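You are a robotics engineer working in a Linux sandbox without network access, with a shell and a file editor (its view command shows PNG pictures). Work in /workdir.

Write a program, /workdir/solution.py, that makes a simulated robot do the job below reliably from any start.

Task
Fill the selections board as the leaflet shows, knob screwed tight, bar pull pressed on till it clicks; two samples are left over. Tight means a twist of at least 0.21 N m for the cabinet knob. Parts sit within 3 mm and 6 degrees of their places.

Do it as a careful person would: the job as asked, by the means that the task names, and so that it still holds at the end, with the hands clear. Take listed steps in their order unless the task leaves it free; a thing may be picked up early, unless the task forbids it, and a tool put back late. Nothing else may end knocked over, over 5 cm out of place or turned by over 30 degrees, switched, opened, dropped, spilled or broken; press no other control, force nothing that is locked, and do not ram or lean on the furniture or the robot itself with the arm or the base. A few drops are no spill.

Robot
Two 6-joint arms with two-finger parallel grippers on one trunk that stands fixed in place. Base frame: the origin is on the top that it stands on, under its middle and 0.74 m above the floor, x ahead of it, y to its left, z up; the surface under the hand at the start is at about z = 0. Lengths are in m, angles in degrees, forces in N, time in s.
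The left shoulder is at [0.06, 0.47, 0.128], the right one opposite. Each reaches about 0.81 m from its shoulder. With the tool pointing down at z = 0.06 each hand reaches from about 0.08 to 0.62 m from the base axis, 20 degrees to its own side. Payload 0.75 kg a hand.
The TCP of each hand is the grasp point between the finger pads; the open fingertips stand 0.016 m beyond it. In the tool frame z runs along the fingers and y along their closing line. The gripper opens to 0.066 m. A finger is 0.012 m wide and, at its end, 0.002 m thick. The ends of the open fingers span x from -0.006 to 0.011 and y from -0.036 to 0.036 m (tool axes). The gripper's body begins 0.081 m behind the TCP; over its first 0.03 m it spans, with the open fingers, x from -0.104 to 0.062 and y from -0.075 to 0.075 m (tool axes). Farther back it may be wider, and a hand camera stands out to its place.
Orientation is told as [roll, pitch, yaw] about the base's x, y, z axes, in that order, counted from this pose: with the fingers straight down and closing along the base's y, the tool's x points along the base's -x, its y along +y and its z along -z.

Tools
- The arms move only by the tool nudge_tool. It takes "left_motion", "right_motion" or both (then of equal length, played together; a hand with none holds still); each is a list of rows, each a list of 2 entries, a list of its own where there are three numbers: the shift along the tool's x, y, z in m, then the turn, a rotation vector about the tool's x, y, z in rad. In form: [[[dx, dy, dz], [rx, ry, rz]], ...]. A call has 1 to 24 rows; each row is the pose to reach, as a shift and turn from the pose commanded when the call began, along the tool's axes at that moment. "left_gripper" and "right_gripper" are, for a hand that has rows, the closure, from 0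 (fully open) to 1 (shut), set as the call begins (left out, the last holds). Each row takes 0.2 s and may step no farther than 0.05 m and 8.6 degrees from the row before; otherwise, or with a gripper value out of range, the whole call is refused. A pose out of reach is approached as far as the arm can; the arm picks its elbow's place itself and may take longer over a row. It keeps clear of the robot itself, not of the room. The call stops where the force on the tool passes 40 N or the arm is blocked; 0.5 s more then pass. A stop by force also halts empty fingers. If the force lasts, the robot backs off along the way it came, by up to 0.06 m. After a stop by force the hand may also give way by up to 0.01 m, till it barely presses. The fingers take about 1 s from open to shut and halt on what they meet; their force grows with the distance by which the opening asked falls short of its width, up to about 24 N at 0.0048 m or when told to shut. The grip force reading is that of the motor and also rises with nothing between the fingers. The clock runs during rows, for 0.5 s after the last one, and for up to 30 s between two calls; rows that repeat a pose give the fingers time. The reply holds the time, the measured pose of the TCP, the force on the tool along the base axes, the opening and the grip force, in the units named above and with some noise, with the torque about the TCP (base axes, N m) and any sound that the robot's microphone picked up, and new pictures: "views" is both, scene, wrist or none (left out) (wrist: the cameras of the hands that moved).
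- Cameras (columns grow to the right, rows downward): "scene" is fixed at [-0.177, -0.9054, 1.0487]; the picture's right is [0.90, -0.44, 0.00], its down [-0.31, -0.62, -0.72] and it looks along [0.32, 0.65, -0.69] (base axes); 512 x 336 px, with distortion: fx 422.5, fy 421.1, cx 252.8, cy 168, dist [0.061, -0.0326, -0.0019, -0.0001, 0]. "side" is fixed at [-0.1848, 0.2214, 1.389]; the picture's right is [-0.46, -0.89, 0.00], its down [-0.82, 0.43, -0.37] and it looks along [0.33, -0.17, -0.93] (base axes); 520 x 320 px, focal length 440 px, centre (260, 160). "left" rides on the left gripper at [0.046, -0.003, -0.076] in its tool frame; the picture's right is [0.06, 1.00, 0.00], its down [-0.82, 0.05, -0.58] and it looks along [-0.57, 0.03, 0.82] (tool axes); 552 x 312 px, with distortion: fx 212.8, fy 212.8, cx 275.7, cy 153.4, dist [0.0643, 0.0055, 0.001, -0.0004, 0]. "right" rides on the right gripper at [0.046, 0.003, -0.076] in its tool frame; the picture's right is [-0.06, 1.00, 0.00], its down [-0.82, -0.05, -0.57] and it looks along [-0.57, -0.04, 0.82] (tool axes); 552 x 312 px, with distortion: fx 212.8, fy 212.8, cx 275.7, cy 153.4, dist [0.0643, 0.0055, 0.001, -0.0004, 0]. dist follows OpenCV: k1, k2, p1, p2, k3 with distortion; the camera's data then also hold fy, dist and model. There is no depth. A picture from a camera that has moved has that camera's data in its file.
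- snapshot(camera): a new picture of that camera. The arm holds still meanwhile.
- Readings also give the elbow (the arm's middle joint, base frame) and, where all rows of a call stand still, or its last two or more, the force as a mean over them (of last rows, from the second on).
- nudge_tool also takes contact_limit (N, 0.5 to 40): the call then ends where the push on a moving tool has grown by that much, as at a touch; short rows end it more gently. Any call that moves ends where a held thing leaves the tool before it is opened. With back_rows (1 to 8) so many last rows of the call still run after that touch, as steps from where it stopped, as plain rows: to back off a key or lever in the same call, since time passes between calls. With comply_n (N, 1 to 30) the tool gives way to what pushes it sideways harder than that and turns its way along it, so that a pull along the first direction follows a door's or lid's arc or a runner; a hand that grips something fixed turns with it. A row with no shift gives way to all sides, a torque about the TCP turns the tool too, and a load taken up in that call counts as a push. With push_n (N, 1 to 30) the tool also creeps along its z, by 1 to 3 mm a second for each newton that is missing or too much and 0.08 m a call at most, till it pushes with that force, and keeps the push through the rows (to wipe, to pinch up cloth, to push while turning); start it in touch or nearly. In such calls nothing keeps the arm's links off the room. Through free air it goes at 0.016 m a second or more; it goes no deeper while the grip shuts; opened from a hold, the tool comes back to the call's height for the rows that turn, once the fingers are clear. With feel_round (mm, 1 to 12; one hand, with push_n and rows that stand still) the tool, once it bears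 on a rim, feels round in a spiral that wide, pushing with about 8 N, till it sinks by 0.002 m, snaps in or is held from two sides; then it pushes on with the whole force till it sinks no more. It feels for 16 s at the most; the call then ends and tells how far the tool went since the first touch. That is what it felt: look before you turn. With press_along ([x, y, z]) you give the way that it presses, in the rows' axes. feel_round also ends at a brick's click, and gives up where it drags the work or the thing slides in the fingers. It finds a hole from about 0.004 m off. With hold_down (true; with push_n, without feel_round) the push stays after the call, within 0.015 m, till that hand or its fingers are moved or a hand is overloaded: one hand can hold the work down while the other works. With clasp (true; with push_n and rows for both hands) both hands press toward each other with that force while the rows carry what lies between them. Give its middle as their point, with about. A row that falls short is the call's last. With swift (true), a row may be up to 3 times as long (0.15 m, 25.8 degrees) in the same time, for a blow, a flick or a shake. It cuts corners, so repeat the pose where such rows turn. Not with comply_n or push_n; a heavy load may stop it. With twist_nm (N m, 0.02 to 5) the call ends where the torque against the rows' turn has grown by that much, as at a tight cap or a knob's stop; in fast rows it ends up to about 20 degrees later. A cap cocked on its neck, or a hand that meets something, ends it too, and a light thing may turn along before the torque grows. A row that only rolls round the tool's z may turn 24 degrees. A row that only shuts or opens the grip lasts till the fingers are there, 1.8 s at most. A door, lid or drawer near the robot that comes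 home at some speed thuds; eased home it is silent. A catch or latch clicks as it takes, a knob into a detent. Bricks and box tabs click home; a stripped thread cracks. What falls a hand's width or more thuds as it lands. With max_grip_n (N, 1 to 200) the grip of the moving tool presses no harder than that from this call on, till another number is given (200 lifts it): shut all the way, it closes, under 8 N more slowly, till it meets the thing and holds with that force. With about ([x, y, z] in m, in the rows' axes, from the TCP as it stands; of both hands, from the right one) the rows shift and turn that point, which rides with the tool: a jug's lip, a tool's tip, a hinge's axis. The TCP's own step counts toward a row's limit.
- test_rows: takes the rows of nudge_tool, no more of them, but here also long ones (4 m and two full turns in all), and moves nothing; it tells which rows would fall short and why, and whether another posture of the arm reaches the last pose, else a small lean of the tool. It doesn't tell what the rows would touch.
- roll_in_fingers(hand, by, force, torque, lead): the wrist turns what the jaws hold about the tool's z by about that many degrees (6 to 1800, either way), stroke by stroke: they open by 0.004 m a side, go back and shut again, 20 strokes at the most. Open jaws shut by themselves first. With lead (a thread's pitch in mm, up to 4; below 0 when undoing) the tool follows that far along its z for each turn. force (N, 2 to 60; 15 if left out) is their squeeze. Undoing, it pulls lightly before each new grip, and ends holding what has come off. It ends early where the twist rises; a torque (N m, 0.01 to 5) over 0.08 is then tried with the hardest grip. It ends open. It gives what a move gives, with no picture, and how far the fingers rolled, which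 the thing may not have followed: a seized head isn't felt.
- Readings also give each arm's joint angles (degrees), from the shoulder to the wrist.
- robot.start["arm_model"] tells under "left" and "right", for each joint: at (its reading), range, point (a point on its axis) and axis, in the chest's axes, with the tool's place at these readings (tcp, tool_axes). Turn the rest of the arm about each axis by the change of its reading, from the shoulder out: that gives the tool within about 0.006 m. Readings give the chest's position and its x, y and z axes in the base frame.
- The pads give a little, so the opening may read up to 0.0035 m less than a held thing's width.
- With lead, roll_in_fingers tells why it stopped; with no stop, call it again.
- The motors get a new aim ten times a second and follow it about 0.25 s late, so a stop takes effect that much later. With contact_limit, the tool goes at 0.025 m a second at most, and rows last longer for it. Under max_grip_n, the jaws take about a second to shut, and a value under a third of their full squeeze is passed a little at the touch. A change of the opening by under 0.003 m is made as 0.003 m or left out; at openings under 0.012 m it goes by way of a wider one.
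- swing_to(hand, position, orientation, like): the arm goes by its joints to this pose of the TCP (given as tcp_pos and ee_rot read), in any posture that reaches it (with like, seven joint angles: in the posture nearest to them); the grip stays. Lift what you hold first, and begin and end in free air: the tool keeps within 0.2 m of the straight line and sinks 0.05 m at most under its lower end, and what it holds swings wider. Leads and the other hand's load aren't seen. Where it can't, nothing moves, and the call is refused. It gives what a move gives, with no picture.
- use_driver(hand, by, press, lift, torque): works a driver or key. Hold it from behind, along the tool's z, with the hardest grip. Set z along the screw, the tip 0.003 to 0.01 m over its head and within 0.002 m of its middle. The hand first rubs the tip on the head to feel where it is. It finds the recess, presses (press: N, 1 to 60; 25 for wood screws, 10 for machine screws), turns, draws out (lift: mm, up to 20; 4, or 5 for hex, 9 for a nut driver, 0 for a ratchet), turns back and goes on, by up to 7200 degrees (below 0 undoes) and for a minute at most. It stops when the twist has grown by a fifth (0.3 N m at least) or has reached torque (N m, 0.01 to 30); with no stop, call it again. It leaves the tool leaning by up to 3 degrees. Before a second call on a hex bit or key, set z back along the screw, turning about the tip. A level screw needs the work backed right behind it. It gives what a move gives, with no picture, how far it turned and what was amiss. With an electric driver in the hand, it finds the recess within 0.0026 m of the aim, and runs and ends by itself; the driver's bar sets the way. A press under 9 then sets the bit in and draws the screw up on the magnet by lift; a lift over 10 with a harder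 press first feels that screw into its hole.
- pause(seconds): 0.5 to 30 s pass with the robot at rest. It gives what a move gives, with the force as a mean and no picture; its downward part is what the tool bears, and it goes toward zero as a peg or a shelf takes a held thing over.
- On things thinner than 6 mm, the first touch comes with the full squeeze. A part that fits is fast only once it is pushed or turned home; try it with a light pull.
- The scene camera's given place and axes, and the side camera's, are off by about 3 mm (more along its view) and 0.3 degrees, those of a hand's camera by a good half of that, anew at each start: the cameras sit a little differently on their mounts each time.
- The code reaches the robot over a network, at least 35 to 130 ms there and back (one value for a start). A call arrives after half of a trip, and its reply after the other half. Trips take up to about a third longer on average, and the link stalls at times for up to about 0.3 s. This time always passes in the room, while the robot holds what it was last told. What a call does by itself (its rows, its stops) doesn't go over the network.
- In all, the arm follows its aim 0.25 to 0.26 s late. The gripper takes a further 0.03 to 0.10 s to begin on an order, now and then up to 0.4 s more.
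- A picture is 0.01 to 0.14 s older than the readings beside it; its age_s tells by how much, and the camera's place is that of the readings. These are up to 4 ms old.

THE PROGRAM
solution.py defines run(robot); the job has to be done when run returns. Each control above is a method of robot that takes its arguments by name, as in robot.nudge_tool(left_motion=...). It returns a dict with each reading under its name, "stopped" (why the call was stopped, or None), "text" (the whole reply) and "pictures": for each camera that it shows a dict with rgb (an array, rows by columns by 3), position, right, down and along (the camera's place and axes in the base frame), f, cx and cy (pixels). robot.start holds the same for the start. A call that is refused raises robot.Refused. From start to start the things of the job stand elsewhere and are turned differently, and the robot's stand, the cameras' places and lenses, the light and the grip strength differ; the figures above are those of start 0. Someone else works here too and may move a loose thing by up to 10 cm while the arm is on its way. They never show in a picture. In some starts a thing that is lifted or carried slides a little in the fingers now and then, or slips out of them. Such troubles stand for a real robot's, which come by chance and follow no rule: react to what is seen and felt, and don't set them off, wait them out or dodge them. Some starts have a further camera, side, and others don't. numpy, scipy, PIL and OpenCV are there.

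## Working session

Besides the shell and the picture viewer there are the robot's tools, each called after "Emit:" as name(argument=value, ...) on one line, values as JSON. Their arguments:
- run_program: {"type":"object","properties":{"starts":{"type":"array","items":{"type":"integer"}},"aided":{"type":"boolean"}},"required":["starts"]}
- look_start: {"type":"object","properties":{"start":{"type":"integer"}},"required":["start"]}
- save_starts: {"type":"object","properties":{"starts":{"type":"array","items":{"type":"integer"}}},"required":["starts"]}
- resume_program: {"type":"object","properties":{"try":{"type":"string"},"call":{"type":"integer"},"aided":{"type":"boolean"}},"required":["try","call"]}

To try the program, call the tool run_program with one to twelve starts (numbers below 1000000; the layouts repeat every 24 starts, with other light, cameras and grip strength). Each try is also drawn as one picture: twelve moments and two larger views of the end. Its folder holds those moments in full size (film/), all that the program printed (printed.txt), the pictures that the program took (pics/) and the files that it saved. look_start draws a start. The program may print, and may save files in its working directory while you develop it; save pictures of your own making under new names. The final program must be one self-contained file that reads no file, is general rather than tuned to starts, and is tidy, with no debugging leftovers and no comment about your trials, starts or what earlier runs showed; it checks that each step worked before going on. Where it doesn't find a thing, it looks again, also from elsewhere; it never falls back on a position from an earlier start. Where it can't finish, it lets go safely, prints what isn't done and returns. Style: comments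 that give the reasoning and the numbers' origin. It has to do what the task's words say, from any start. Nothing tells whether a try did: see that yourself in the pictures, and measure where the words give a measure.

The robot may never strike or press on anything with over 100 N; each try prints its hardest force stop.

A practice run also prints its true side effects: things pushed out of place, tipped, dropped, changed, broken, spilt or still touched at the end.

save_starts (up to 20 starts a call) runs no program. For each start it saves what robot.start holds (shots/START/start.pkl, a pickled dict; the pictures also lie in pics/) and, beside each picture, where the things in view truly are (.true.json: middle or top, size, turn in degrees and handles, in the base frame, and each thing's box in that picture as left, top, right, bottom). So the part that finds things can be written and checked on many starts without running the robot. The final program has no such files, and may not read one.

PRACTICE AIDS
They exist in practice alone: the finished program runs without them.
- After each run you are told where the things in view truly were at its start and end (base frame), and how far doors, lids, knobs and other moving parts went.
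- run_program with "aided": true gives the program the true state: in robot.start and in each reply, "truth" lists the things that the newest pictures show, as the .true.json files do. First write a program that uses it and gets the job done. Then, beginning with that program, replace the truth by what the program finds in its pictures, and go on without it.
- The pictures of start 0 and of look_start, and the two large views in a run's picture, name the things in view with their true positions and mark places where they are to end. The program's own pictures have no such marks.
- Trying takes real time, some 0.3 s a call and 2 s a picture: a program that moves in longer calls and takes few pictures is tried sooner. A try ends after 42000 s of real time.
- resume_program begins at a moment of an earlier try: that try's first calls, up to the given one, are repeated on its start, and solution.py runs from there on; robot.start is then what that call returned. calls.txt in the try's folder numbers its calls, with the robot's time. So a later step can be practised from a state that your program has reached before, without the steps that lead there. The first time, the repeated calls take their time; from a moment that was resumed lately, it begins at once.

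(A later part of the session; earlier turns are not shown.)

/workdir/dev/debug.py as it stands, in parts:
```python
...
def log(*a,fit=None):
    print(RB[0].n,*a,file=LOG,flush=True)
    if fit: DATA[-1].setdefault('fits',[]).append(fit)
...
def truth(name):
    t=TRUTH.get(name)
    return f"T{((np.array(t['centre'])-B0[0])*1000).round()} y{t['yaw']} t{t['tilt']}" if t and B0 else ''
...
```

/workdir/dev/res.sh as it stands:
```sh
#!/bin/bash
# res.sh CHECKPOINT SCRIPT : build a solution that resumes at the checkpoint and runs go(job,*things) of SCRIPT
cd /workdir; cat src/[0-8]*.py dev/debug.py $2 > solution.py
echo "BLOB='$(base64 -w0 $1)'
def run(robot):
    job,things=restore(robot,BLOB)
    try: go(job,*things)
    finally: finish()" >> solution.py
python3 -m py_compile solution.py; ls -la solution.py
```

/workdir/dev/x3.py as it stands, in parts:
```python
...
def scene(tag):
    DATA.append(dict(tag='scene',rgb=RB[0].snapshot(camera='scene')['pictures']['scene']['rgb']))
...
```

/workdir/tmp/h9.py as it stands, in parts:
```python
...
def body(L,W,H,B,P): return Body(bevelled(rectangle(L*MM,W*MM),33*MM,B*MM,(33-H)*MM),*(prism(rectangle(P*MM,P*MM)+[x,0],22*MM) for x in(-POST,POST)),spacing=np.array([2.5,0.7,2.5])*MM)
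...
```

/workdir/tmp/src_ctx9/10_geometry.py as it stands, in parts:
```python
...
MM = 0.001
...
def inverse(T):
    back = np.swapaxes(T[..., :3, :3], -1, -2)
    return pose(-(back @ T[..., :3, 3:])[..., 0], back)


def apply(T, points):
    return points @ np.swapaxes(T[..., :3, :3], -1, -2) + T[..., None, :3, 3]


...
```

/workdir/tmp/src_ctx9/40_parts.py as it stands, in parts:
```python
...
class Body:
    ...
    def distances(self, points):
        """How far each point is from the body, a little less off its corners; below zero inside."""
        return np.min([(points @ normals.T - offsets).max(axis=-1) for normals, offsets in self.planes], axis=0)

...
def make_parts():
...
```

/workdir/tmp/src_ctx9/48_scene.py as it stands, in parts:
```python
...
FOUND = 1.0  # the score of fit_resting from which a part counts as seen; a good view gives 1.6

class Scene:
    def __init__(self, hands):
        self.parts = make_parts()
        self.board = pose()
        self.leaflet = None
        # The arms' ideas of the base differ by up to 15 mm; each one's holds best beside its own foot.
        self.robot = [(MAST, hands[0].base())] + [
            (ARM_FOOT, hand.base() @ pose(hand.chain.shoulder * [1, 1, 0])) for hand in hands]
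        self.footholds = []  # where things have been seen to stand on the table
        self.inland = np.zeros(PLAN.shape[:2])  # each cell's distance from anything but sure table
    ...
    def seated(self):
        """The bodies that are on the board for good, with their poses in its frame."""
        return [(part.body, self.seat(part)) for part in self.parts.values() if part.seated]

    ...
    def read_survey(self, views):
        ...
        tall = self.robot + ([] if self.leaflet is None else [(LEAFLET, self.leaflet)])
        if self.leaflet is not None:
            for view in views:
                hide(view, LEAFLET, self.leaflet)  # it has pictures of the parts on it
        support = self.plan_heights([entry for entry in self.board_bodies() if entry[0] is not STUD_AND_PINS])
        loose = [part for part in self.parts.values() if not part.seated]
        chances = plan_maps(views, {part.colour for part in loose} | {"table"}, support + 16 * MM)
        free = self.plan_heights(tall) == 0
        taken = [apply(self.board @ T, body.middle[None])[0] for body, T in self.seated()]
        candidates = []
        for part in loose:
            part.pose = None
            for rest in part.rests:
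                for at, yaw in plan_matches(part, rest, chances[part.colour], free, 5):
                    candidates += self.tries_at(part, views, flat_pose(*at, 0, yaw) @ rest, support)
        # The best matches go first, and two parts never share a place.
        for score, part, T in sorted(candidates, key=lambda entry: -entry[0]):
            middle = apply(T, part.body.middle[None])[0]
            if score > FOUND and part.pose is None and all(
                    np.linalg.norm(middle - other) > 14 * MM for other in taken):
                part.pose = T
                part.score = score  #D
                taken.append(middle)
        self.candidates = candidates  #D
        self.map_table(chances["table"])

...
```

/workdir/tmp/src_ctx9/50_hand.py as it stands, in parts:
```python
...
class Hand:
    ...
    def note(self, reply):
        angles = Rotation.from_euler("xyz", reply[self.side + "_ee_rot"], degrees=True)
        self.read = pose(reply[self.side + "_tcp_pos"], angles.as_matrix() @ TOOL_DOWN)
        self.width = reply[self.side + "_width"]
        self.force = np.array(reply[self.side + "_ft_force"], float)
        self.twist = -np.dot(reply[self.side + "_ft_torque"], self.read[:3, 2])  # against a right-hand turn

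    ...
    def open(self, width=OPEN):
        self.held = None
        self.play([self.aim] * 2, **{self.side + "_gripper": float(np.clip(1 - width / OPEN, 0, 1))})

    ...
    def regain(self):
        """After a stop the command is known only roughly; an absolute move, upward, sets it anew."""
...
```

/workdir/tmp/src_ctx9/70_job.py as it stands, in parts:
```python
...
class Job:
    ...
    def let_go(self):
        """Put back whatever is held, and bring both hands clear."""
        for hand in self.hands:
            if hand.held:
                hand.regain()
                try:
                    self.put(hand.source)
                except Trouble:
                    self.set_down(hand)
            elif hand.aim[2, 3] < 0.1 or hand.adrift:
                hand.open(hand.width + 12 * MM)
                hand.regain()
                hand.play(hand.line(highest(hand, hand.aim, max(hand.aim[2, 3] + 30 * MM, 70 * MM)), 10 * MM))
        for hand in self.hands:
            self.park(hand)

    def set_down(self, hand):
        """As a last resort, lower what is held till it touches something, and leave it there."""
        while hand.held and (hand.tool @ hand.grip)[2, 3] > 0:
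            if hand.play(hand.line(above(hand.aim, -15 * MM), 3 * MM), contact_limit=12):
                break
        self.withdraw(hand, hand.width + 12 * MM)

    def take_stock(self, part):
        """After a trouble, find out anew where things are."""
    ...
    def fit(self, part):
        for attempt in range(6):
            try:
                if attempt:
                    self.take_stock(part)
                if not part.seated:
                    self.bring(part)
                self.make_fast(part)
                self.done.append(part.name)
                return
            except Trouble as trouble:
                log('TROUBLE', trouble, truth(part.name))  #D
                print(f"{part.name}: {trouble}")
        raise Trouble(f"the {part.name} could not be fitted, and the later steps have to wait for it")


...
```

View /workdir/tmp/a.png

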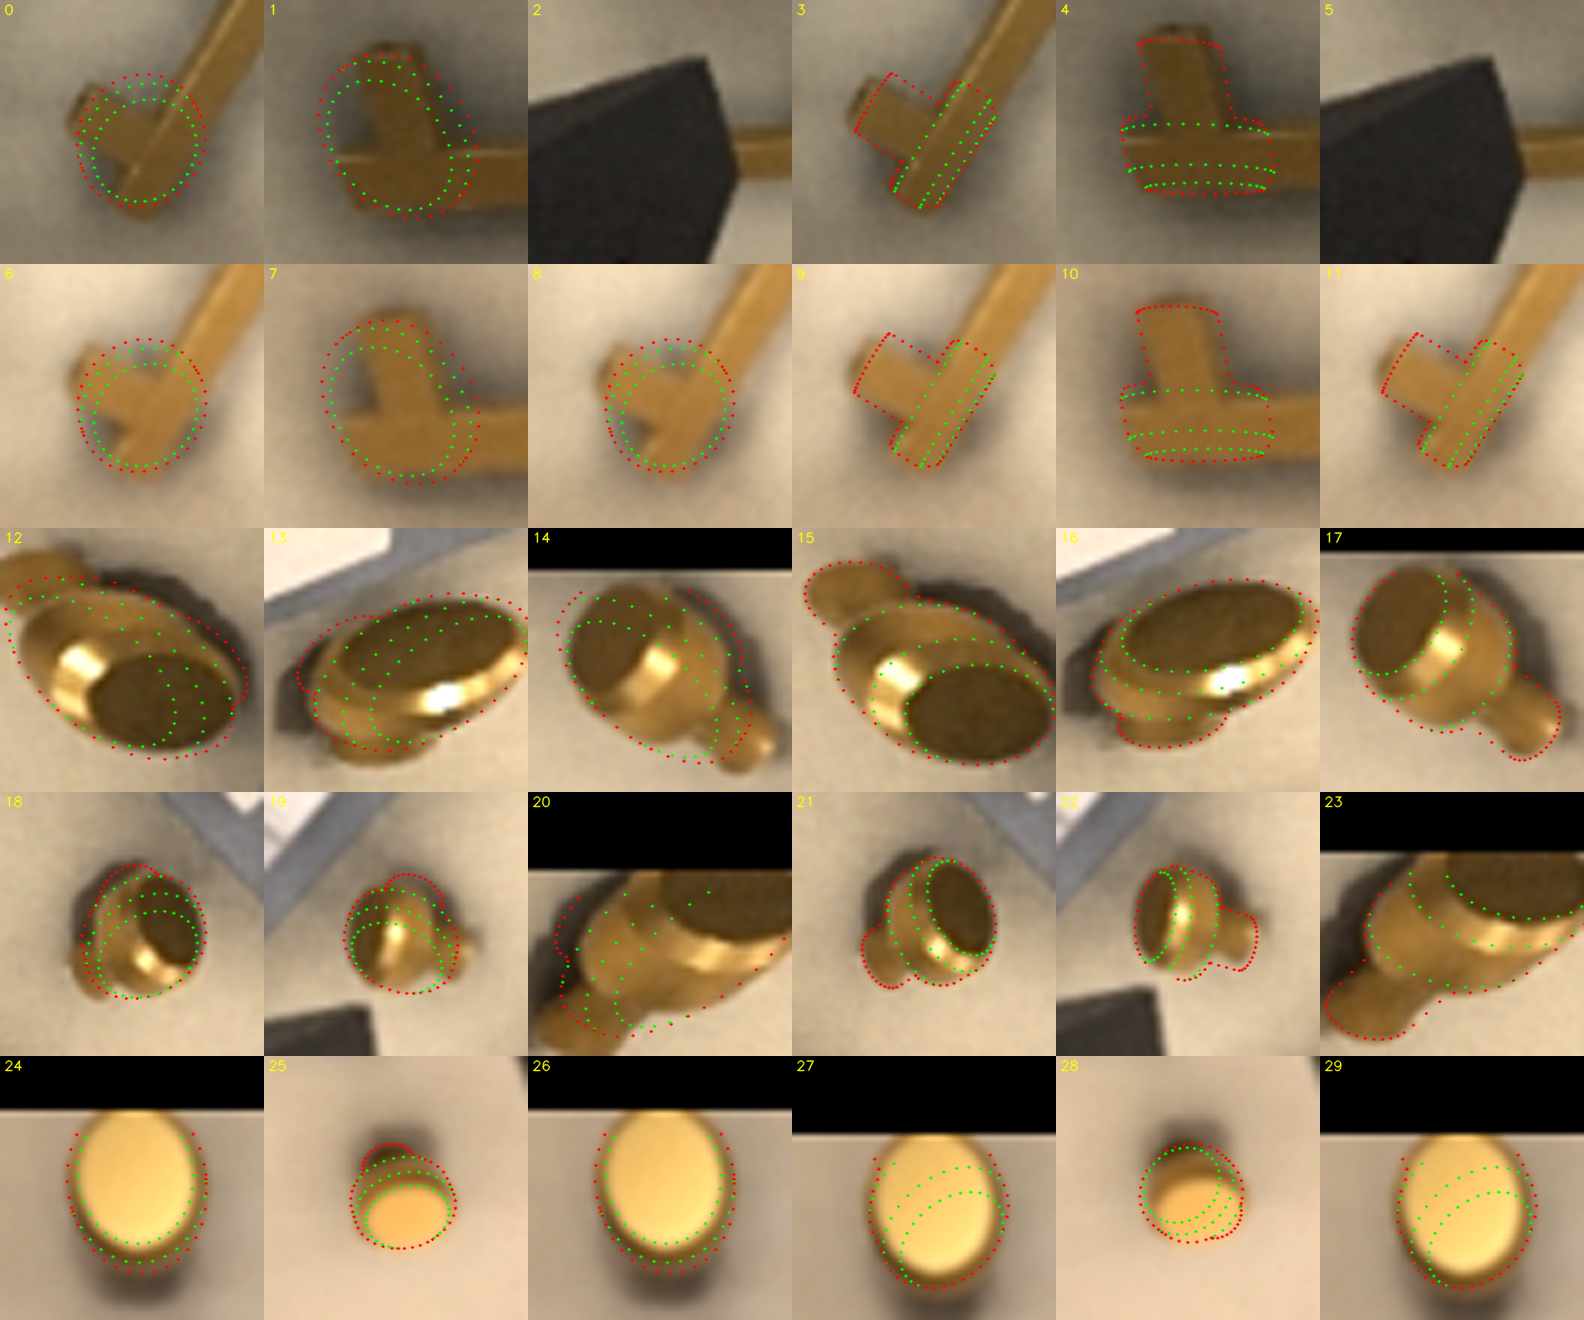

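```bash
cd /workdir && python3 - <<'E'
p='src/48_scene.py';s=open(p).read()
s=s.replace('''        taken = [apply(self.board @ T, body.middle[None])[0] for body, T in self.seated()]
''','''        taken = [(body, self.board @ T) for body, T in self.seated()]
''')
s=s.replace('''            middle = apply(T, part.body.middle[None])[0]
            if score > FOUND and part.pose is None and all(
                    np.linalg.norm(middle - other) > 14 * MM for other in taken):
                part.pose = T
                part.score = score  #D
                taken.append(middle)
''','''            if score > FOUND and part.pose is None and not any(overlap((part.body, T), other) for other in taken):
                part.pose = T
                part.score = score  #D
                taken.append((part.body, T))
''')
s=s.replace('''class Scene:
''','''def overlap(one, other):
    """Whether either of two bodies, each given with its pose, has its middle in or at the other."""
    return any(a.distances(apply(inverse(at_a) @ at_b, b.middle[None]))[0] < 3 * MM
               for (a, at_a), (b, at_b) in ((one, other), (other, one)))


class Scene:
''')
open(p,'w').write(s)
E
dev/mk.sh; (timeout 560 python3 tmp/f7.py '027_*' '028_*' > tmp/o1.txt 2>&1 &) ; timeout 560 python3 tmp/f7.py '029_*' '033_*' > tmp/o2.txt 2>&1; sleep 15; cat tmp/o1.txt tmp/o2.txt | grep ':' | cut -c1-170; wc -l tmp/o1.txt tmp/o2.txt
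```

```text
027_start25 93 13 knob [1.82 1.58] ash:[ 55. 310.  10.] t0 s1.18
027_start26 299 12 knob [1.78 1.51] granite:[ 6.  3. 28.] t10 s1.72
029_start49 93 14 knob [1.88 1.59] ash:[ 54. 310.  11.] t0 s1.27 granite:[-156.  287.    9.] t0 s1.20
033_start103 966 15 knob [1.62 1.64] knob:[141. -27.  13.] t69 s1.64
033_start103 1042 16 knob [1.25 1.6 ] knob:[142. -28.  15.] t69 s1.60
033_start103 1128 15 knob [1.37 1.58] knob:[141. -27.  15.] t69 s1.58
033_start99 95 14 knob [1.6  1.25] granite:[-259.  205.    9.] t0 s1.29
  25 tmp/o1.txt
  29 tmp/o2.txt
  54 total
```

```bash
cd /workdir && cat src/50_hand.py; cat dev/debug.py; ls runs/033_start103/*.bin
```

```text
# --------------------------------------------------------------------------------------
# One arm: what its readings truly mean, and how to move it
# --------------------------------------------------------------------------------------
# How far an arm may be off what it reads: its six joints' zeros, its base against the board
# (shift, turn) and its camera on the gripper (shift, turn). The wrist has the large errors.
ERROR_SPREAD = np.r_[np.array([0.6, 0.8, 0.8, 3, 3, 3]) * DEG,
                     np.array([50, 50, 5]) * MM, np.array([0.8, 0.8, 8]) * DEG,
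                     np.array([2, 2, 2]) * MM, np.array([0.2, 0.2, 0.2]) * DEG]


# The joints stick and slip by 0.2 to 0.8 degrees, but do so alike each time a motion is repeated.
# So every approach takes one path: these heights, with the joints that a descent would leave
# at rest (turret and the two rolls) swept in from one side. The sweep is up to 20 mm wide, and a
# rising tool stays up to 15 mm low, so it has to begin well above the parts' tops.
APPROACH_HEIGHTS = np.array([48, 48, 48, 42, 35, 28, 22.5, 18, 13.5, 9, 4.5, 0, 0]) * MM
APPROACH_SWEEP = np.outer([3, 3, 3, 2, 1] + [0] * 8, [1, 0, 0, 1, 0, 1]) * 2 / 3 * DEG

# Shoulder, elbow and wrist with the tool 0.15 m high and 0.25 m out: clear of mast and leaflet.
FOLDED = np.array([np.nan, -18, 123, np.nan, 75, np.nan]) * DEG


class Trouble(Exception):
    """A step has not worked; the job has to look again and try anew."""


class Hand:
    def __init__(self, robot, side):
        self.robot, self.side = robot, side
        self.chain = Chain(robot.start, side)
        self.outward = np.sign(self.chain.shoulder[1])  # 1 for the left arm, -1 for the right
        self.note(robot.start)
        self.command = self.read
        self.adrift = False  # whether the controller's command may differ from self.command
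        self.lens = View(robot.start["pictures"][side])
        self.camera_read = inverse(self.read) @ self.lens.read
        self.lead = np.zeros(6)  # by how much its joints' aims have to lead an approach
        self.heard = ""
        self.held = None  # the part in the fingers
        self.grip = None  # its pose in the tool's frame
        self.first_grip = None  # the same as it was taken
        self.source = None  # the hold at which it was taken
        self.forget()

    def forget(self):
        self.base_guess = pose()
        self.errors = np.zeros(len(ERROR_SPREAD))
        self.sightings, self.finger_shifts = [], []
        self.table = None

    def note(self, reply):
        angles = Rotation.from_euler("xyz", reply[self.side + "_ee_rot"], degrees=True)
        self.read = pose(reply[self.side + "_tcp_pos"], angles.as_matrix() @ TOOL_DOWN)
        self.width = reply[self.side + "_width"]
        self.force = np.array(reply[self.side + "_ft_force"], float)
        self.twist = -np.dot(reply[self.side + "_ft_torque"], self.read[:3, 2])  # against a right-hand turn

    def call(self, control, **arguments):
        try:
            reply = getattr(self.robot, control)(**arguments)
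        except self.robot.Refused as refusal:
            raise Trouble(f"the robot refused a call: {refusal}") from None
        self.heard += "".join(line for line in reply["text"].splitlines() if line.startswith("heard"))
        return reply

    # ---- the error model ----
    def base(self, errors=None):
        """The robot's base frame in the world, which is the board's frame as it first stood."""
        errors = self.errors if errors is None else errors
        return moved(self.base_guess, errors[..., 6:12], np.zeros(3))

    def mount(self, errors=None):
        """The camera in the tool's frame."""
        errors = self.errors if errors is None else errors
        return moved(self.camera_read, errors[..., 12:])

    def tool_at(self, q):
        return self.base() @ self.chain.forward(q + self.errors[:6])

    def joints_for(self, tool):
        return wrap(self.chain.joints(inverse(self.base()) @ tool) - self.errors[:6])

    @property
    def shoulder(self):
        return apply(self.base(), self.chain.shoulder[None])[0]

    @property
    def tool(self):
        """Where the tool truly is."""
        return self.tool_at(self.chain.joints(self.read))

    @property
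    def aim(self):
        """Where the tool has been told to be."""
        return self.tool_at(self.chain.joints(self.command))

    def calibrate(self):
        """Fit the errors to all sightings of the board so far."""
        q, seen, information = map(np.array, zip(*self.sightings))
        # Play in the joints leaves about 0.3 mm and 0.06 degrees that no fixed error explains.
        play = np.diag([0.3 * MM] * 3 + [0.06 * DEG] * 3) ** 2
        whiten = np.swapaxes(np.linalg.cholesky(np.linalg.inv(np.linalg.inv(information) + play)), 1, 2)

        def misses(steps):
            errors = self.errors + steps
            cameras = (self.base(errors)[:, None] @ self.chain.forward(q + errors[:, None, :6])
                       @ self.mount(errors)[:, None])
            gaps = difference(cameras.reshape(-1, 4, 4), np.tile(seen, (len(steps), 1, 1)))
            return (whiten @ gaps.reshape(len(steps), -1, 6, 1)).reshape(len(steps), -1)

        prior, centre = 1 / ERROR_SPREAD**2, np.zeros(len(ERROR_SPREAD))
        if self.finger_shifts:
            prior[12:15], centre[12:15] = 1 / (0.4 * MM) ** 2, np.median(self.finger_shifts, axis=0)
        for number in range(5):
            miss, jacobian = slopes(misses, len(ERROR_SPREAD))
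            size = (miss**2).reshape(-1, 6).mean(axis=1)
            weight = np.repeat(1 / (1 + size / 3) if number else np.ones_like(size), 6)
            self.errors = self.errors - np.linalg.solve(
                jacobian.T @ (jacobian * weight[:, None]) + np.diag(prior),
                jacobian.T @ (weight * miss) + prior * (self.errors - centre))
        return np.sqrt(size)

    def look(self):
        """A new picture, placed in the world, with the fingers masked."""
        view = View(self.call("snapshot", camera=self.side)["pictures"][self.side])
        both = np.array([self.read, view.read @ inverse(self.camera_read)])
        view.joints = self.chain.joints(both).mean(axis=0)
        view.tool = self.tool_at(view.joints)
        view.pose = view.tool @ self.mount()
        view.hidden = finger_mask(view, self.mount(), self.width)
        if self.table is not None:
            read_colours(view, self.table)
        keep(self, view)  #D
        return view

    # ---- motion ----
    def reaches(self, tools):
        """How far the joints stay from their limits at these poses; below zero if out of reach."""
        return self.chain.margin(self.joints_for(np.asarray(tools)))

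    def rows(self, aims):
        """These poses of the tool as the controller's commands, and as the rows of a call."""
        wanted = self.joints_for(np.array(aims))
        joints = np.clip(wanted, *(self.chain.limits + [0.3 * DEG, -0.3 * DEG]).T)
        if not (abs(wanted - joints) < 2 * DEG).all():
            raise Trouble(f"a pose is out of the {self.side} arm's reach")
        commands = self.chain.forward(joints)
        steps = difference(inverse(self.command) @ commands, pose())
        for before, step in zip(steps, steps[1:]):  # let a turn run on beyond half a circle
            if np.linalg.norm(step[3:] - before[3:]) > np.pi:
                step[3:] -= 2 * np.pi * unit(step[3:])
        return commands, {self.side + "_motion": [[s[:3].tolist(), s[3:].tolist()] for s in steps]}

    def allowed(self, path, then):
        """Whether the controller, which keeps clear of the robot itself, would go along path and on."""
        if self.reaches([*path, *then]).min() < min(self.reaches(self.aim) - DEG, 0):
            return False
        some = np.unique(np.linspace(0, len(path) - 1, 24 - len(then)).round().astype(int))
        return "short" not in self.call("test_rows", **self.rows([*np.array(path)[some], *then])[1])["text"]

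    def play(self, aims, **options):
        """One call with a row for each of these poses. Returns why it was stopped, if it was."""
        commands, rows = self.rows(aims)
        reply = self.call("nudge_tool", **rows, **options)
        self.note(reply)
        stopped = reply["stopped"] or ("it fell short" if "out of reach" in reply["text"] else None)
        self.command = self.read if stopped else commands[-1]
        self.adrift |= bool(stopped)
        # The pads give by up to 3.5 mm, so a narrower reading means empty fingers.
        if self.held and self.width < self.held.width - 5 * MM:
            lost, self.held = self.held, None
            lost.pose, self.adrift = None, True
            raise Trouble(f"the {lost.name} has slipped out of the fingers")
        return stopped

    def move(self, aims):
        """Follow a path of any length; 23 rows a call keep its turn under half a circle."""
        for first in range(0, len(aims), 23):
            stopped = self.play(aims[first:first + 23])
            if stopped:
                raise Trouble(f"the {self.side} arm was stopped: {stopped}")

    def line(self, goal, stride=30 * MM, start=None):
        """Rows along the straight line to goal."""
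        start = self.aim if start is None else start
        gap = difference(goal, start)
        count = int(max(np.linalg.norm(gap[:3]) / stride, np.linalg.norm(gap[3:]) / (6 * DEG))) + 1
        return list(moved(start, np.arange(1, count + 1)[:, None] / count * gap))

    def way_up(self, tools):
        """The shift for each metre of rise: beside the arm's own foot, out and back along the fingers."""
        out = (tools[..., :3, 3] - self.shoulder) * [1, 1, 0]
        back = tools[..., :3, 2] / tools[..., 2:3, 2]
        slant = (np.linalg.norm(out, axis=-1) < 0.18) & ((back * out).sum(axis=-1) > 0)
        return np.where(slant[..., None], back, UP)

    def lift(self, way, aside=0.0):
        """Rise by 45 mm. As friction turns round, the tool swerves 4 to 6 mm toward the shoulder."""
        start = shifted(self.aim, aside + 4 * MM * unit((self.aim[:3, 3] - self.shoulder) * [1, 1, 0]))
        if self.reaches(shifted(start, 45 * MM * way)) < 0:
            start = self.aim
        self.move(self.line(shifted(start, 45 * MM * way), 10 * MM, start))

    def arc(self, goal, start=None, fold=0.0):
        """Rows along a straight line of the joints, which is in reach if both its ends are.

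        With fold, up to 1, the arm first draws in, then turns, and then reaches out again."""
        a, b = self.joints_for(np.array([self.aim if start is None else start, goal]))
        share = np.linspace(0, 1, 257)[:, None]
        q = a + np.clip((share - fold / 4) / (1 - fold / 2), 0, 1) * (b - a)
        drawn = fold * np.minimum(4 * np.minimum(share, 1 - share), 1)
        return thinned(self.tool_at(q + drawn * np.nan_to_num(FOLDED - q)))

    def approach(self, goal, lead, way):
        """Rise, then come down to goal by the one path that all approaches take."""
        q = self.joints_for(pose(goal[:3, 3] + APPROACH_HEIGHTS[:, None] * way, goal[:3, :3]))
        if np.isnan(q).any():
            raise Trouble(f"a pose is out of the {self.side} arm's reach")
        down = self.tool_at(q + lead - APPROACH_SWEEP)
        risen = shifted(self.aim, way * max(down[0, 2, 3] - self.aim[2, 3], 0))
        self.move(self.line(risen, 20 * MM) + [risen] + self.line(down[0], start=risen) + list(down[1:]))

    def push(self, goal, down):
        """Press down a little harder, steering back to goal, off which the soft joints would skid."""
        miss = difference(self.tool, goal) * [1, 1, 0, 1, 1, 0]
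        return self.play(self.line(moved(self.aim, -0.7 * miss - [0, 0, down, 0, 0, 0]), 1.5 * MM))

    def roll(self, angle, stride, **options):
        """Turn about the tool's z, by 23 strides at most. Returns why it was stopped, if it was."""
        count = int(np.ceil(abs(angle) / stride - 1e-6))
        return self.play(self.aim @ flat_pose(0, 0, 0, np.arange(1, count + 1) / count * angle), **options)

    def wound(self, tools):
        """The last joint's right-hand turn about the tool's z at these poses."""
        return self.chain.mirror * self.joints_for(tools)[..., 5]

    def open(self, width=OPEN):
        self.held = None
        self.play([self.aim] * 2, **{self.side + "_gripper": float(np.clip(1 - width / OPEN, 0, 1))})

    def shut(self, force=200):
        self.play([self.aim] * 3, max_grip_n=force, **{self.side + "_gripper": 1.0})

    def regain(self):
        """After a stop the command is known only roughly; an absolute move, upward, sets it anew."""
        command = shifted(self.command, 20 * MM * self.way_up(self.aim))
        angles = Rotation.from_matrix(command[:3, :3] @ TOOL_DOWN).as_euler("xyz", degrees=True)
        joints = np.insert(self.chain.joints(command) / DEG, 2, 0.0)
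        reply = self.call("swing_to", hand=self.side, position=command[:3, 3].tolist(),
                          orientation=angles.tolist(), like=joints.tolist())
        self.note(reply)
        self.command, self.adrift = (self.read, True) if reply["stopped"] else (command, False)


def thinned(path):
    """As few of these close-set poses as keep the steps within 35 mm and 7.5 degrees a row."""
    steps = difference(path[1:], path[:-1])
    sizes = np.maximum(np.linalg.norm(steps[:, :3], axis=1) / (35 * MM),
                       np.linalg.norm(steps[:, 3:], axis=1) / (7.5 * DEG))
    rows, gone = [path[0]], 0.0
    for here, size in zip(path, sizes):
        if gone + size > 1:
            rows.append(here)
            gone = 0.0
        gone += size
    return rows + [path[-1]]


class Descent:
    """Learns, by repeating an approach, by how much the joints' aims have to lead the goal."""

    LIMIT = np.array([1.5, 2, 2, 4, 4, 4]) * DEG  # friction and weight never ask for more

    def __init__(self, hand, way=UP):
        self.hand, self.way, self.lead, self.goal, self.count = hand, way, hand.lead, None, 0

    def to(self, goal):
        self.goal = goal
        self.hand.approach(goal, self.lead, self.way)

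    def learn(self, tool):
        """Take in where the last approach has ended, and tell by how far that missed."""
        reached, wanted = self.hand.joints_for(np.array([tool, self.goal]))
        self.count += 1
        # The falling gain averages over the joints' jerks.
        gain = max(self.count**-0.7, 0.35)
        self.lead = np.clip(self.lead - gain * (reached - wanted), -self.LIMIT, self.LIMIT)
        if self.count == 1:  # a first approach always ends in free air, so it holds for others too
            self.hand.lead = self.hand.lead + 0.6 * (self.lead - self.hand.lead)
        log('   lead', mmd(difference(tool, self.goal)), self.lead / DEG)  #D
        return np.linalg.norm(tool[:3, 3] - self.goal[:3, 3])

    def rehearse(self, goal, tolerance=0.0, tries=1):
        for _ in range(tries):
            self.to(goal)
            if self.learn(self.hand.tool) < tolerance:
                break




import pickle
np.set_printoptions(precision=2,suppress=True,linewidth=240)
DATA=[];TRUTH={};RB=[None];LOG=open('log.txt','w');B0=[]
def short(n): return {'knob backplate':'backplate','cabinet knob':'knob','bar pull':'pull','selections board':'board','selections leaflet':'leaflet'}.get(n,n.split()[0])
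class Rb:
    def __init__(s,robot): s.r=robot;s.start=robot.start;s.Refused=robot.Refused;s.take(robot.start);s.n=0;s.t=0;s.f=open('moves.txt','w')
    def take(s,r):
        for t in r.get('truth') or []: TRUTH[short(t['name'])]=t
        if 'board' in TRUTH and not B0: B0.append(np.array(TRUTH['board']['centre'])*[1,1,0])
        return r
    def __getattr__(s,n):
        def call(**k):
            r=s.take(getattr(s.r,n)(**k));s.n+=1;s.t=r.get('time_s',s.t)
            side='left' if 'left_motion' in k or k.get('hand')=='left' else 'right'
            extra=[l[:250] for l in r['text'].split('\n') if 'joints allow' not in l and 'every row' not in l and not l.startswith(('left_','right_','chest','time','stops so far','picture')) and l]
            if n=='test_rows':
                if extra: print(s.n,n,extra,file=s.f,flush=True)
            elif n!='snapshot':
                print(s.n,r['time_s'],n[:5],side[0],len(k.get(side+'_motion',[])),{a:(round(b,3) if isinstance(b,float) else b) for a,b in k.items() if 'motion' not in a},r[side+'_tcp_pos'],r[side+'_ft_force'],r[side+'_width'],extra,file=s.f,flush=True)
                if extra: log('!!',n,extra)
            return r
        return call
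def log(*a,fit=None):
    print(RB[0].n,*a,file=LOG,flush=True)
    if fit: DATA[-1].setdefault('fits',[]).append(fit)
def mmd(d):
    d=np.array(d,float);return np.r_[d[:3]*1000,d[3:]/DEG].round(1)
def lean_of(T): return round(np.degrees(np.arccos(np.clip(-T[2,2],-1,1)))*np.sign(-T[2,0]+1e-9))
def truth(name):
    t=TRUTH.get(name)
    return f"T{((np.array(t['centre'])-B0[0])*1000).round()} y{t['yaw']} t{t['tilt']}" if t and B0 else ''
def keep(h,view):
    DATA.append(dict(n=RB[0].n,side=h.side,read=view.read,pose=view.pose,tool=view.tool,focal=view.focal,centre=view.centre,dist=view.dist,joints=view.joints,width=h.width,mount=h.mount(),table=h.table,first_grip=h.first_grip,grip=h.grip,held=h.held and h.held.name,board=JOB[0].scene.board if JOB and JOB[0].scene else None,seated=[k for k,p in JOB[0].scene.parts.items() if p.seated] if JOB and JOB[0].scene else []))
def log_survey(S):
    log('survey',S.leaflet is not None and mmd(difference(S.leaflet,pose()))[[0,1,5]],*[f"{k}:{'MISSING' if p.pose is None else (p.pose[:3,3]*1000).round()}"+(f'{p.score:.1f}' if p.pose is not None else '') for k,p in S.parts.items() if not p.seated])
JOB=[];job_init=Job.__init__
def init(self,robot): JOB.append(self);job_init(self,robot)
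Job.__init__=init
run0=run
def run(robot):
    RB[0]=Rb(robot)
    try: run0(RB[0])
    finally: pickle.dump(DATA,open('data.pkl','wb'));print('calls',RB[0].n,'t',RB[0].t)
import io,zlib,base64
class Pk(pickle.Pickler):
    def persistent_id(s,o):
        if o is RB[0]: return 'robot'
        if isinstance(o,type) and globals().get(o.__name__) is o: return o.__name__
class Un(pickle.Unpickler):
    def persistent_load(s,i): return RB[0] if i=='robot' else globals()[i]
def checkpoint(tag,*things):
    S=JOB[0].scene;S.candidates=None;b=io.BytesIO();Pk(b).dump((JOB[0],things,RB[0].n,TRUTH,B0))
    open(f'ck_{RB[0].n}_{tag}.bin','wb').write(zlib.compress(b.getvalue()))
def restore(robot,blob):
    RB[0]=Rb(robot);job,things,n,tr,b0=Un(io.BytesIO(zlib.decompress(base64.b64decode(blob)))).load()
    RB[0].n=n;TRUTH.update(tr);B0[:]=b0;JOB[:]=[job]
    for k,p in make_parts().items(): job.scene.parts[k].body=p.body
    return job,things
def marked(name):
    f=getattr(Job,name)
    def g(self,x,*a,**k):
        part=x if isinstance(x,Part) else x.hand.held
        if part.name in('backplate','knob','pull') or name=='fit': checkpoint(name+'_'+part.name,x)
        return f(self,x,*a,**k)
    setattr(Job,name,g)
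for _n in('fit','set_in','make_fast'): marked(_n)
def finish():
    pickle.dump(DATA,open('data.pkl','wb'));print('calls',RB[0].n)
def log_true(job,hand,view,part,at):
    S=job.scene;b=S.board;T=view.tool@hand.grip
    cam,_,sh=fit_board(view,inverse(b)@view.pose,np.array([2*MM,2*MM,3*MM,.4*DEG,.4*DEG,.4*DEG]),S.seat(part)[:3,3],S.seated()+[(part.body,inverse(b)@T)])
    log('  kin',mmd(difference(T,at)),'seen',mmd(difference(cam@inverse(view.pose)@T,inverse(b)@at)),round(sh,2))
runs/033_start103/ck_137_fit_walnut.bin
runs/033_start103/ck_175_fit_marble.bin
runs/033_start103/ck_215_fit_granite.bin
runs/033_start103/ck_254_fit_teal.bin
runs/033_start103/ck_299_fit_orange.bin
runs/033_start103/ck_340_fit_green.bin
runs/033_start103/ck_383_fit_blue.bin
runs/033_start103/ck_630_fit_yellow.bin
runs/033_start103/ck_670_fit_backplate.bin
runs/033_start103/ck_684_set_in_backplate.bin
runs/033_start103/ck_712_fit_knob.bin
runs/033_start103/ck_712_make_fast_backplate.bin
runs/033_start103/ck_95_fit_oak.bin
```

```bash
cd /workdir && tail -5 runs/033_start103/calls.txt | cut -c1-150; tail -3 runs/033_start103/moves.txt | cut -c1-200; cat > tmp/s1.py <<'E'
def go(job,part):
    part.rests=make_parts()['knob'].rests
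    for h in job.hands:
        h.note(RB[0].start);h.command=h.read;h.regain()
    job.take_stock(part)
    job.fit(part)
    job.fit(job.scene.parts['pull'])
    job.let_go()
E
dev/res.sh runs/033_start103/ck_712_fit_knob.bin tmp/s1.py
```

```text
1148 1830.4 s swing_to
1149 1831.6 s nudge_tool
1150 1831.8 s test_rows
1151 1837.0 s nudge_tool
1152 1839.1 s nudge_tool
1149 1831.6 nudge r 3 {} [0.4383, -0.0314, 0.0599] [-5.8, -7.3, -4.0] 0.0619 []
1151 1837.0 nudge r 23 {} [0.4034, -0.3749, 0.2399] [10.2, 3.8, 2.3] 0.0619 []
1152 1839.1 nudge r 7 {} [0.3489, -0.4302, 0.2467] [8.8, 2.7, 2.1] 0.0619 []
-rw-r--r-- 1 agent agent 1192175 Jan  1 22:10 solution.py
```

Emit:
resume_program(try="033_start103", call=1152, aided=true)

```text
start 103: the program ran to its end; ended at 2583 s after 350 calls; force stops 0; side effects: none; picture: runs/034_start103/film.png
truly, at the start (base frame, m): oak flooring sample middle [0.296, 0.427, 0.01], turned -53.0 degrees; walnut flooring sample middle [0.394, 0.225, 0.01], turned -88.0 degrees; marble counter sample middle [0.1, 0.218, 0.01], turned 129.0 degrees; granite counter sample middle [0.206, 0.229, 0.01], turned -105.0 degrees; teal hexagon tile middle [0.039, -0.092, 0.009], turned 127.0 degrees; orange hexagon tile middle [0.411, -0.495, 0.009], turned -100.0 degrees; green paint puck middle [0.314, -0.444, 0.009], turned 163.0 degrees; blue paint puck middle [0.082, -0.32, 0.009], turned 153.0 degrees; yellow paint puck middle [0.491, -0.286, 0.009], turned -173.0 degrees; knob backplate middle [0.135, -0.005, 0.005], turned 41.0 degrees; cabinet knob middle [0.464, -0.035, 0.015], turned -22.0 degrees; bar pull middle [0.505, -0.2, 0.007], turned -109.0 degrees; ash flooring sample middle [0.36, 0.3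, 0.01], turned -90.0 degrees; selections board middle [0.305, -0.01, 0.023], turned -90.0 degrees; selections leaflet middle [0.611, 0.064, 0.133], turned -91.0 degrees; pink paint puck middle [0.222, -0.31, 0.009], turned -90.0 degrees
truly, at the end (base frame, m): oak flooring sample middle [0.345, 0.125, 0.022], turned -90.0 degrees; walnut flooring sample middle [0.345, 0.057, 0.022], turned -90.0 degrees; marble counter sample middle [0.377, -0.011, 0.022], turned -90.0 degrees; granite counter sample middle [0.313, -0.011, 0.022], turned 0.0 degrees; teal hexagon tile middle [0.237, 0.125, 0.021], turned 30.0 degrees; orange hexagon tile middle [0.237, 0.058, 0.021], turned 90.0 degrees; green paint puck middle [0.237, -0.023, 0.021], turned -62.0 degrees; blue paint puck middle [0.237, -0.082, 0.021], turned -168.0 degrees; yellow paint puck middle [0.237, -0.142, 0.021], turned -54.0 degrees; knob backplate middle [0.345, -0.105, 0.03], turned 132.0 degrees; cabinet knob middle [0.345, -0.105, 0.049], turned 170.0 degrees; bar pull middle [0.345, -0.156, 0.047], turned -90.0 degrees; ash flooring sample middle [0.36, 0.3, 0.01], turned -90.0 degrees; pink paint puck middle [0.222, -0.31, 0.009], turned -90.0 degrees; porch column middle [0.428, 0.795, 0.024], turned -90.0 degrees
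calls 1062
```

```bash
cd /workdir && grep -v 'lead\|stroke\|board\|  fit\|  at' runs/034_start103/log.txt | cut -c1-200 | head -60
```

```text
780 survey [212.   75.6  -1.1] ash:[ 53. 309.   3.]1.5 pink:[ -83. -300.    1.]1.8 knob:[155. -26.  10.]1.6 pull:[ 206. -174.    6.]1.9
782 plan knob right 12.8 lean 39 -30 open [50. 50.] False [ 60.  37.  82. -50.  44.  86.  23.  21. 106. -34.  66. -49.]
788 loose knob [-5.   0.4 -2.5 -1.6  6.4  0. ] 1.6
791 loose knob [ 3.8  0.9 -0.7 -4.  -2.8  3.8] 1.79
793 loose knob [ 0.5 -0.   1.1 -2.2 -2.7  0.8] 1.73
793 take knob right [-1.3 -0.3 -0.9  1.8 -2.6 -2.3] 4
794 way out [ 0. -0.  0.]
799 put knob [ 0.2  1.1 -1.2  0.1  0.1  0.5]
803 plan knob right 1.0 lean 0 0 open [50. 50.] True [  8.  14. 111.  -4.  52.  -5.  53.  25.  85.  -4.  67. -94.]
808 loose knob [ 0.2  1.5 -1.2  0.  -0.  -0. ] 1.85
811 loose knob [ 0.  -0.1  0.  -0.   0.   0. ] 1.86
811 take knob right [ 0.5 -0.3 -0.1 -0.   0.   0.1] 3
812 way out [0. 0. 0.]
814   held [-1.  -0.1 -0.5 -0.   0.2  0. ] [0.94 0.94] [0.9  0.88]
818   held [ 0.  -0.2  0.4 -0.   2.   0. ] [0.87 0.87] [0.88 0.89]
821   held [ 0.1 -0.2  0.1 -0.   2.   0. ] [0.86 0.87] [0.95 0.93]
821  hover [ 0.  -0.7  0.3 -0.2  0.1  0.2]
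823   held [ 0.2 -0.1  0.  -0.1  2.1  0. ] [0.86 0.86] [0.93 0.93]
823  hover [-0.3  0.9  0.3 -0.2 -0.1  0.1]
825   held [ 0.1 -0.1  0.2 -0.1  2.   0. ] [0.86 0.86] [0.95 0.95]
825  hover [ 0.3 -0.5 -0.8 -0.  -0.  -0.1]
827   held [ 0.1 -0.2  0.2 -0.1  2.   0. ] [0.84 0.84] [0.93 0.93]
827  hover [-0.5 -0.1 -1.   0.   0.1 -0. ]
828 landed [ 0.3  1.  -0.4 -0.1 -0.   0.1] [1.1 0.8 8.4] 3.1
831 pushed knob [ 0.1  0.2 -3.8  0.2 -0.2  0.1] [ 3.2  4.8 12.2] 
832   held [ 0.3 -0.1  0.3 -0.1  2.5  0. ] [0.87 0.87] [0.9 0.9]
832   kin [ 0.2 -0.4 -3.9 -0.2 -0.7  0. ] seen [ 0.3 -0.3 -3.7 -0.2 -0.7  0. ] 0.96
832   rise -3.7 0.2
841 seated knob [0.  0.1 1.2 0.7 0.1 0. ] 1.68 rise 1.4 T[ 40. -95.  55.] y-59.0 t0
852  regrip [ 0.3  0.2  1.9 -0.2 -0.1 -0.1]
856  after [-0.   0.1 -1.1 -0.   0.1 84.3] T[ 40. -95.  54.] y25.0 t0
866  regrip [ 0.3  0.   3.1  0.   0.1 -0.1]
870  after [ 0.   0.2  1.   0.1  0.  84.7] T[ 40. -95.  53.] y112.0 t0
882  regrip [ 0.4  0.6  2.1  0.1 -0.1 -0.1]
886  after [ 0.1 -0.2 -0.5  0.   0.1 84.1] T[ 40. -95.  53.] y-162.0 t0
897  regrip [ 0.2 -0.5  2.5  0.1 -0.1  0.1]
901  after [-0.1 -0.5  0.4  0.2 -0.  84.6] T[ 40. -95.  52.] y-76.0 t0
911  regrip [ 0.2  0.5  2.4  0.1 -0.2  0.2]
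915  after [-0.1 -0.1  0.   0.  -0.  84.8] T[ 40. -95.  51.] y9.0 t0
927  regrip [-0.2 -0.7  2.1  0.1 -0.  -0.1]
931  after [ 0.2 -0.9  0.3  0.  -0.  84.4] T[ 40. -95.  50.] y94.0 t0
943  regrip [-0.5 -0.   2.9 -0.1  0.1  0.1]
947 !! nudge_tool ['stopped in row 19 (right hand): the torque grew by the amount asked; the commanded pose is now the measured one']
947  after [ -0.3   0.    0.6   0.1  -0.2 109.2] T[ 40. -95.  49.] y170.0 t0
960  regrip [-0.1 -0.4  1.8  0.1 -0.2 -0. ]
980  twists 0.06 [ 0.   -0.01  0.08  0.24  0.23  0.22  0.16  0.18  0.2   0.16  0.16  0.13  0.19  0.19  0.25  0.26  0.3   0.32  0.37  0.42]
980  after [ -0.4  -0.2   0.6   0.1  -0.  -10.5] T[ 40. -95.  49.] y170.0 t0
986 seated knob [ 0.  -0.1  0.4  0.1 -0.2 -0. ] 1.65 rise 0.5 T[ 40. -95.  49.] y170.0 t0
988 plan pull right 5.7 lean -36 54 open [31. 31.] False [  26.   25.  104.   46.   31.   98.   -4.   30.  107.   57.   65. -130.]
995 loose pull [-0.7  0.2  0.2 -0.  -0.  -0. ] 1.69
998 loose pull [ 0.1  0.   0.  -0.  -0.  -0.1] 1.71
998 take pull right [-0.2 -0.6 -0.4  0.  -0.2  0.1] 3
999 way out [0. 0. 0.]
1005 put pull [ 0.7  0.9  0.3  0.6 -0.  -0.2]
1009 plan pull right 1.1 lean 0 0 open [31. 31.] True [ 22.  15. 108.  -4.  55.  25.  50.  17.  98.  -4.  63.  53.]
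1015 loose pull [-0.1  0.3 -0.2  0.   0.   0.8] 1.72
1018 loose pull [-0.  -0.1 -0.1  0.   0.  -0.1] 1.69
1018 take pull right [-0.  -0.8  0.2  0.1 -0.1  0.2] 3
1019 way out [0. 0. 0.]
1021   held [ 0.7 -0.1 -1.3  0.   1.2  0.2] [0.89 0.89] [0.94 0.94]
```

```bash
cd /workdir && python3 - <<'E'
p='src/70_job.py';s=open(p).read()
s=s.replace('''            except Trouble as trouble:
                log('TROUBLE', trouble, truth(part.name))  #D
''','''            except MISHAPS as trouble:
                log('TROUBLE', trouble, truth(part.name), '' if isinstance(trouble, Trouble) else traceback.format_exc())  #D
''')
s=s.replace('''    except Trouble as trouble:
        print(f"Giving up: {trouble}")''','''    except MISHAPS as trouble:
        print(f"Giving up: {trouble}")''')
s=s.replace('''    except Trouble as trouble:
        print(f"The hands are not clear: {trouble}")''','''    except MISHAPS as trouble:
        print(f"The hands are not clear: {trouble}")''')
s=s.replace('''                except Trouble:
                    self.set_down(hand)''','''                except MISHAPS:
                    self.set_down(hand)''')
open(p,'w').write(s)
p='src/50_hand.py';s=open(p).read()
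s=s.replace('''    """A step has not worked; the job has to look again and try anew."""

''','''    """A step has not worked; the job has to look again and try anew."""


MISHAPS = (Trouble, ValueError, cv2.error)  # a fit that runs away ends in one of the last two

''')
open(p,'w').write(s)
p='dev/debug.py';s=open(p).read()
s=s.replace('import pickle\n','import pickle,traceback\n',1)
open(p,'w').write(s)
E
python3 -c "import numpy as np;print(issubclass(np.linalg.LinAlgError,ValueError))"; dev/mk.sh
(THR=9 timeout 560 python3 tmp/p.py 0 1 2 3 4 5 6 7 8 9 10 11 > tmp/p1.txt 2>&1 &); THR=9 timeout 560 python3 tmp/p.py 12 13 14 15 16 17 18 19 20 21 22 23 > tmp/p2.txt 2>&1; sleep 10; cat tmp/p1.txt tmp/p2.txt | grep -E '!!!|NO ROUTE|room|Error' | cut -c1-170 | head -30; tail -3 tmp/p1.txt tmp/p2.txt | cut -c1-170
```

```text
True
4 8 [oak r174 way[ 0.15 -0.09] cl20 part10 m31]; knob:r c8.2 l59 o9 ->[ 132. -368.] room8,31; [knob r198 way[0. 0.] cl15 part10 m12]; pull:r c5.4 l-36 o9 ->[ 132. -320.]
  !!! no hand can take the knob from where it is to its placetail: option used in invalid context -- 3
```

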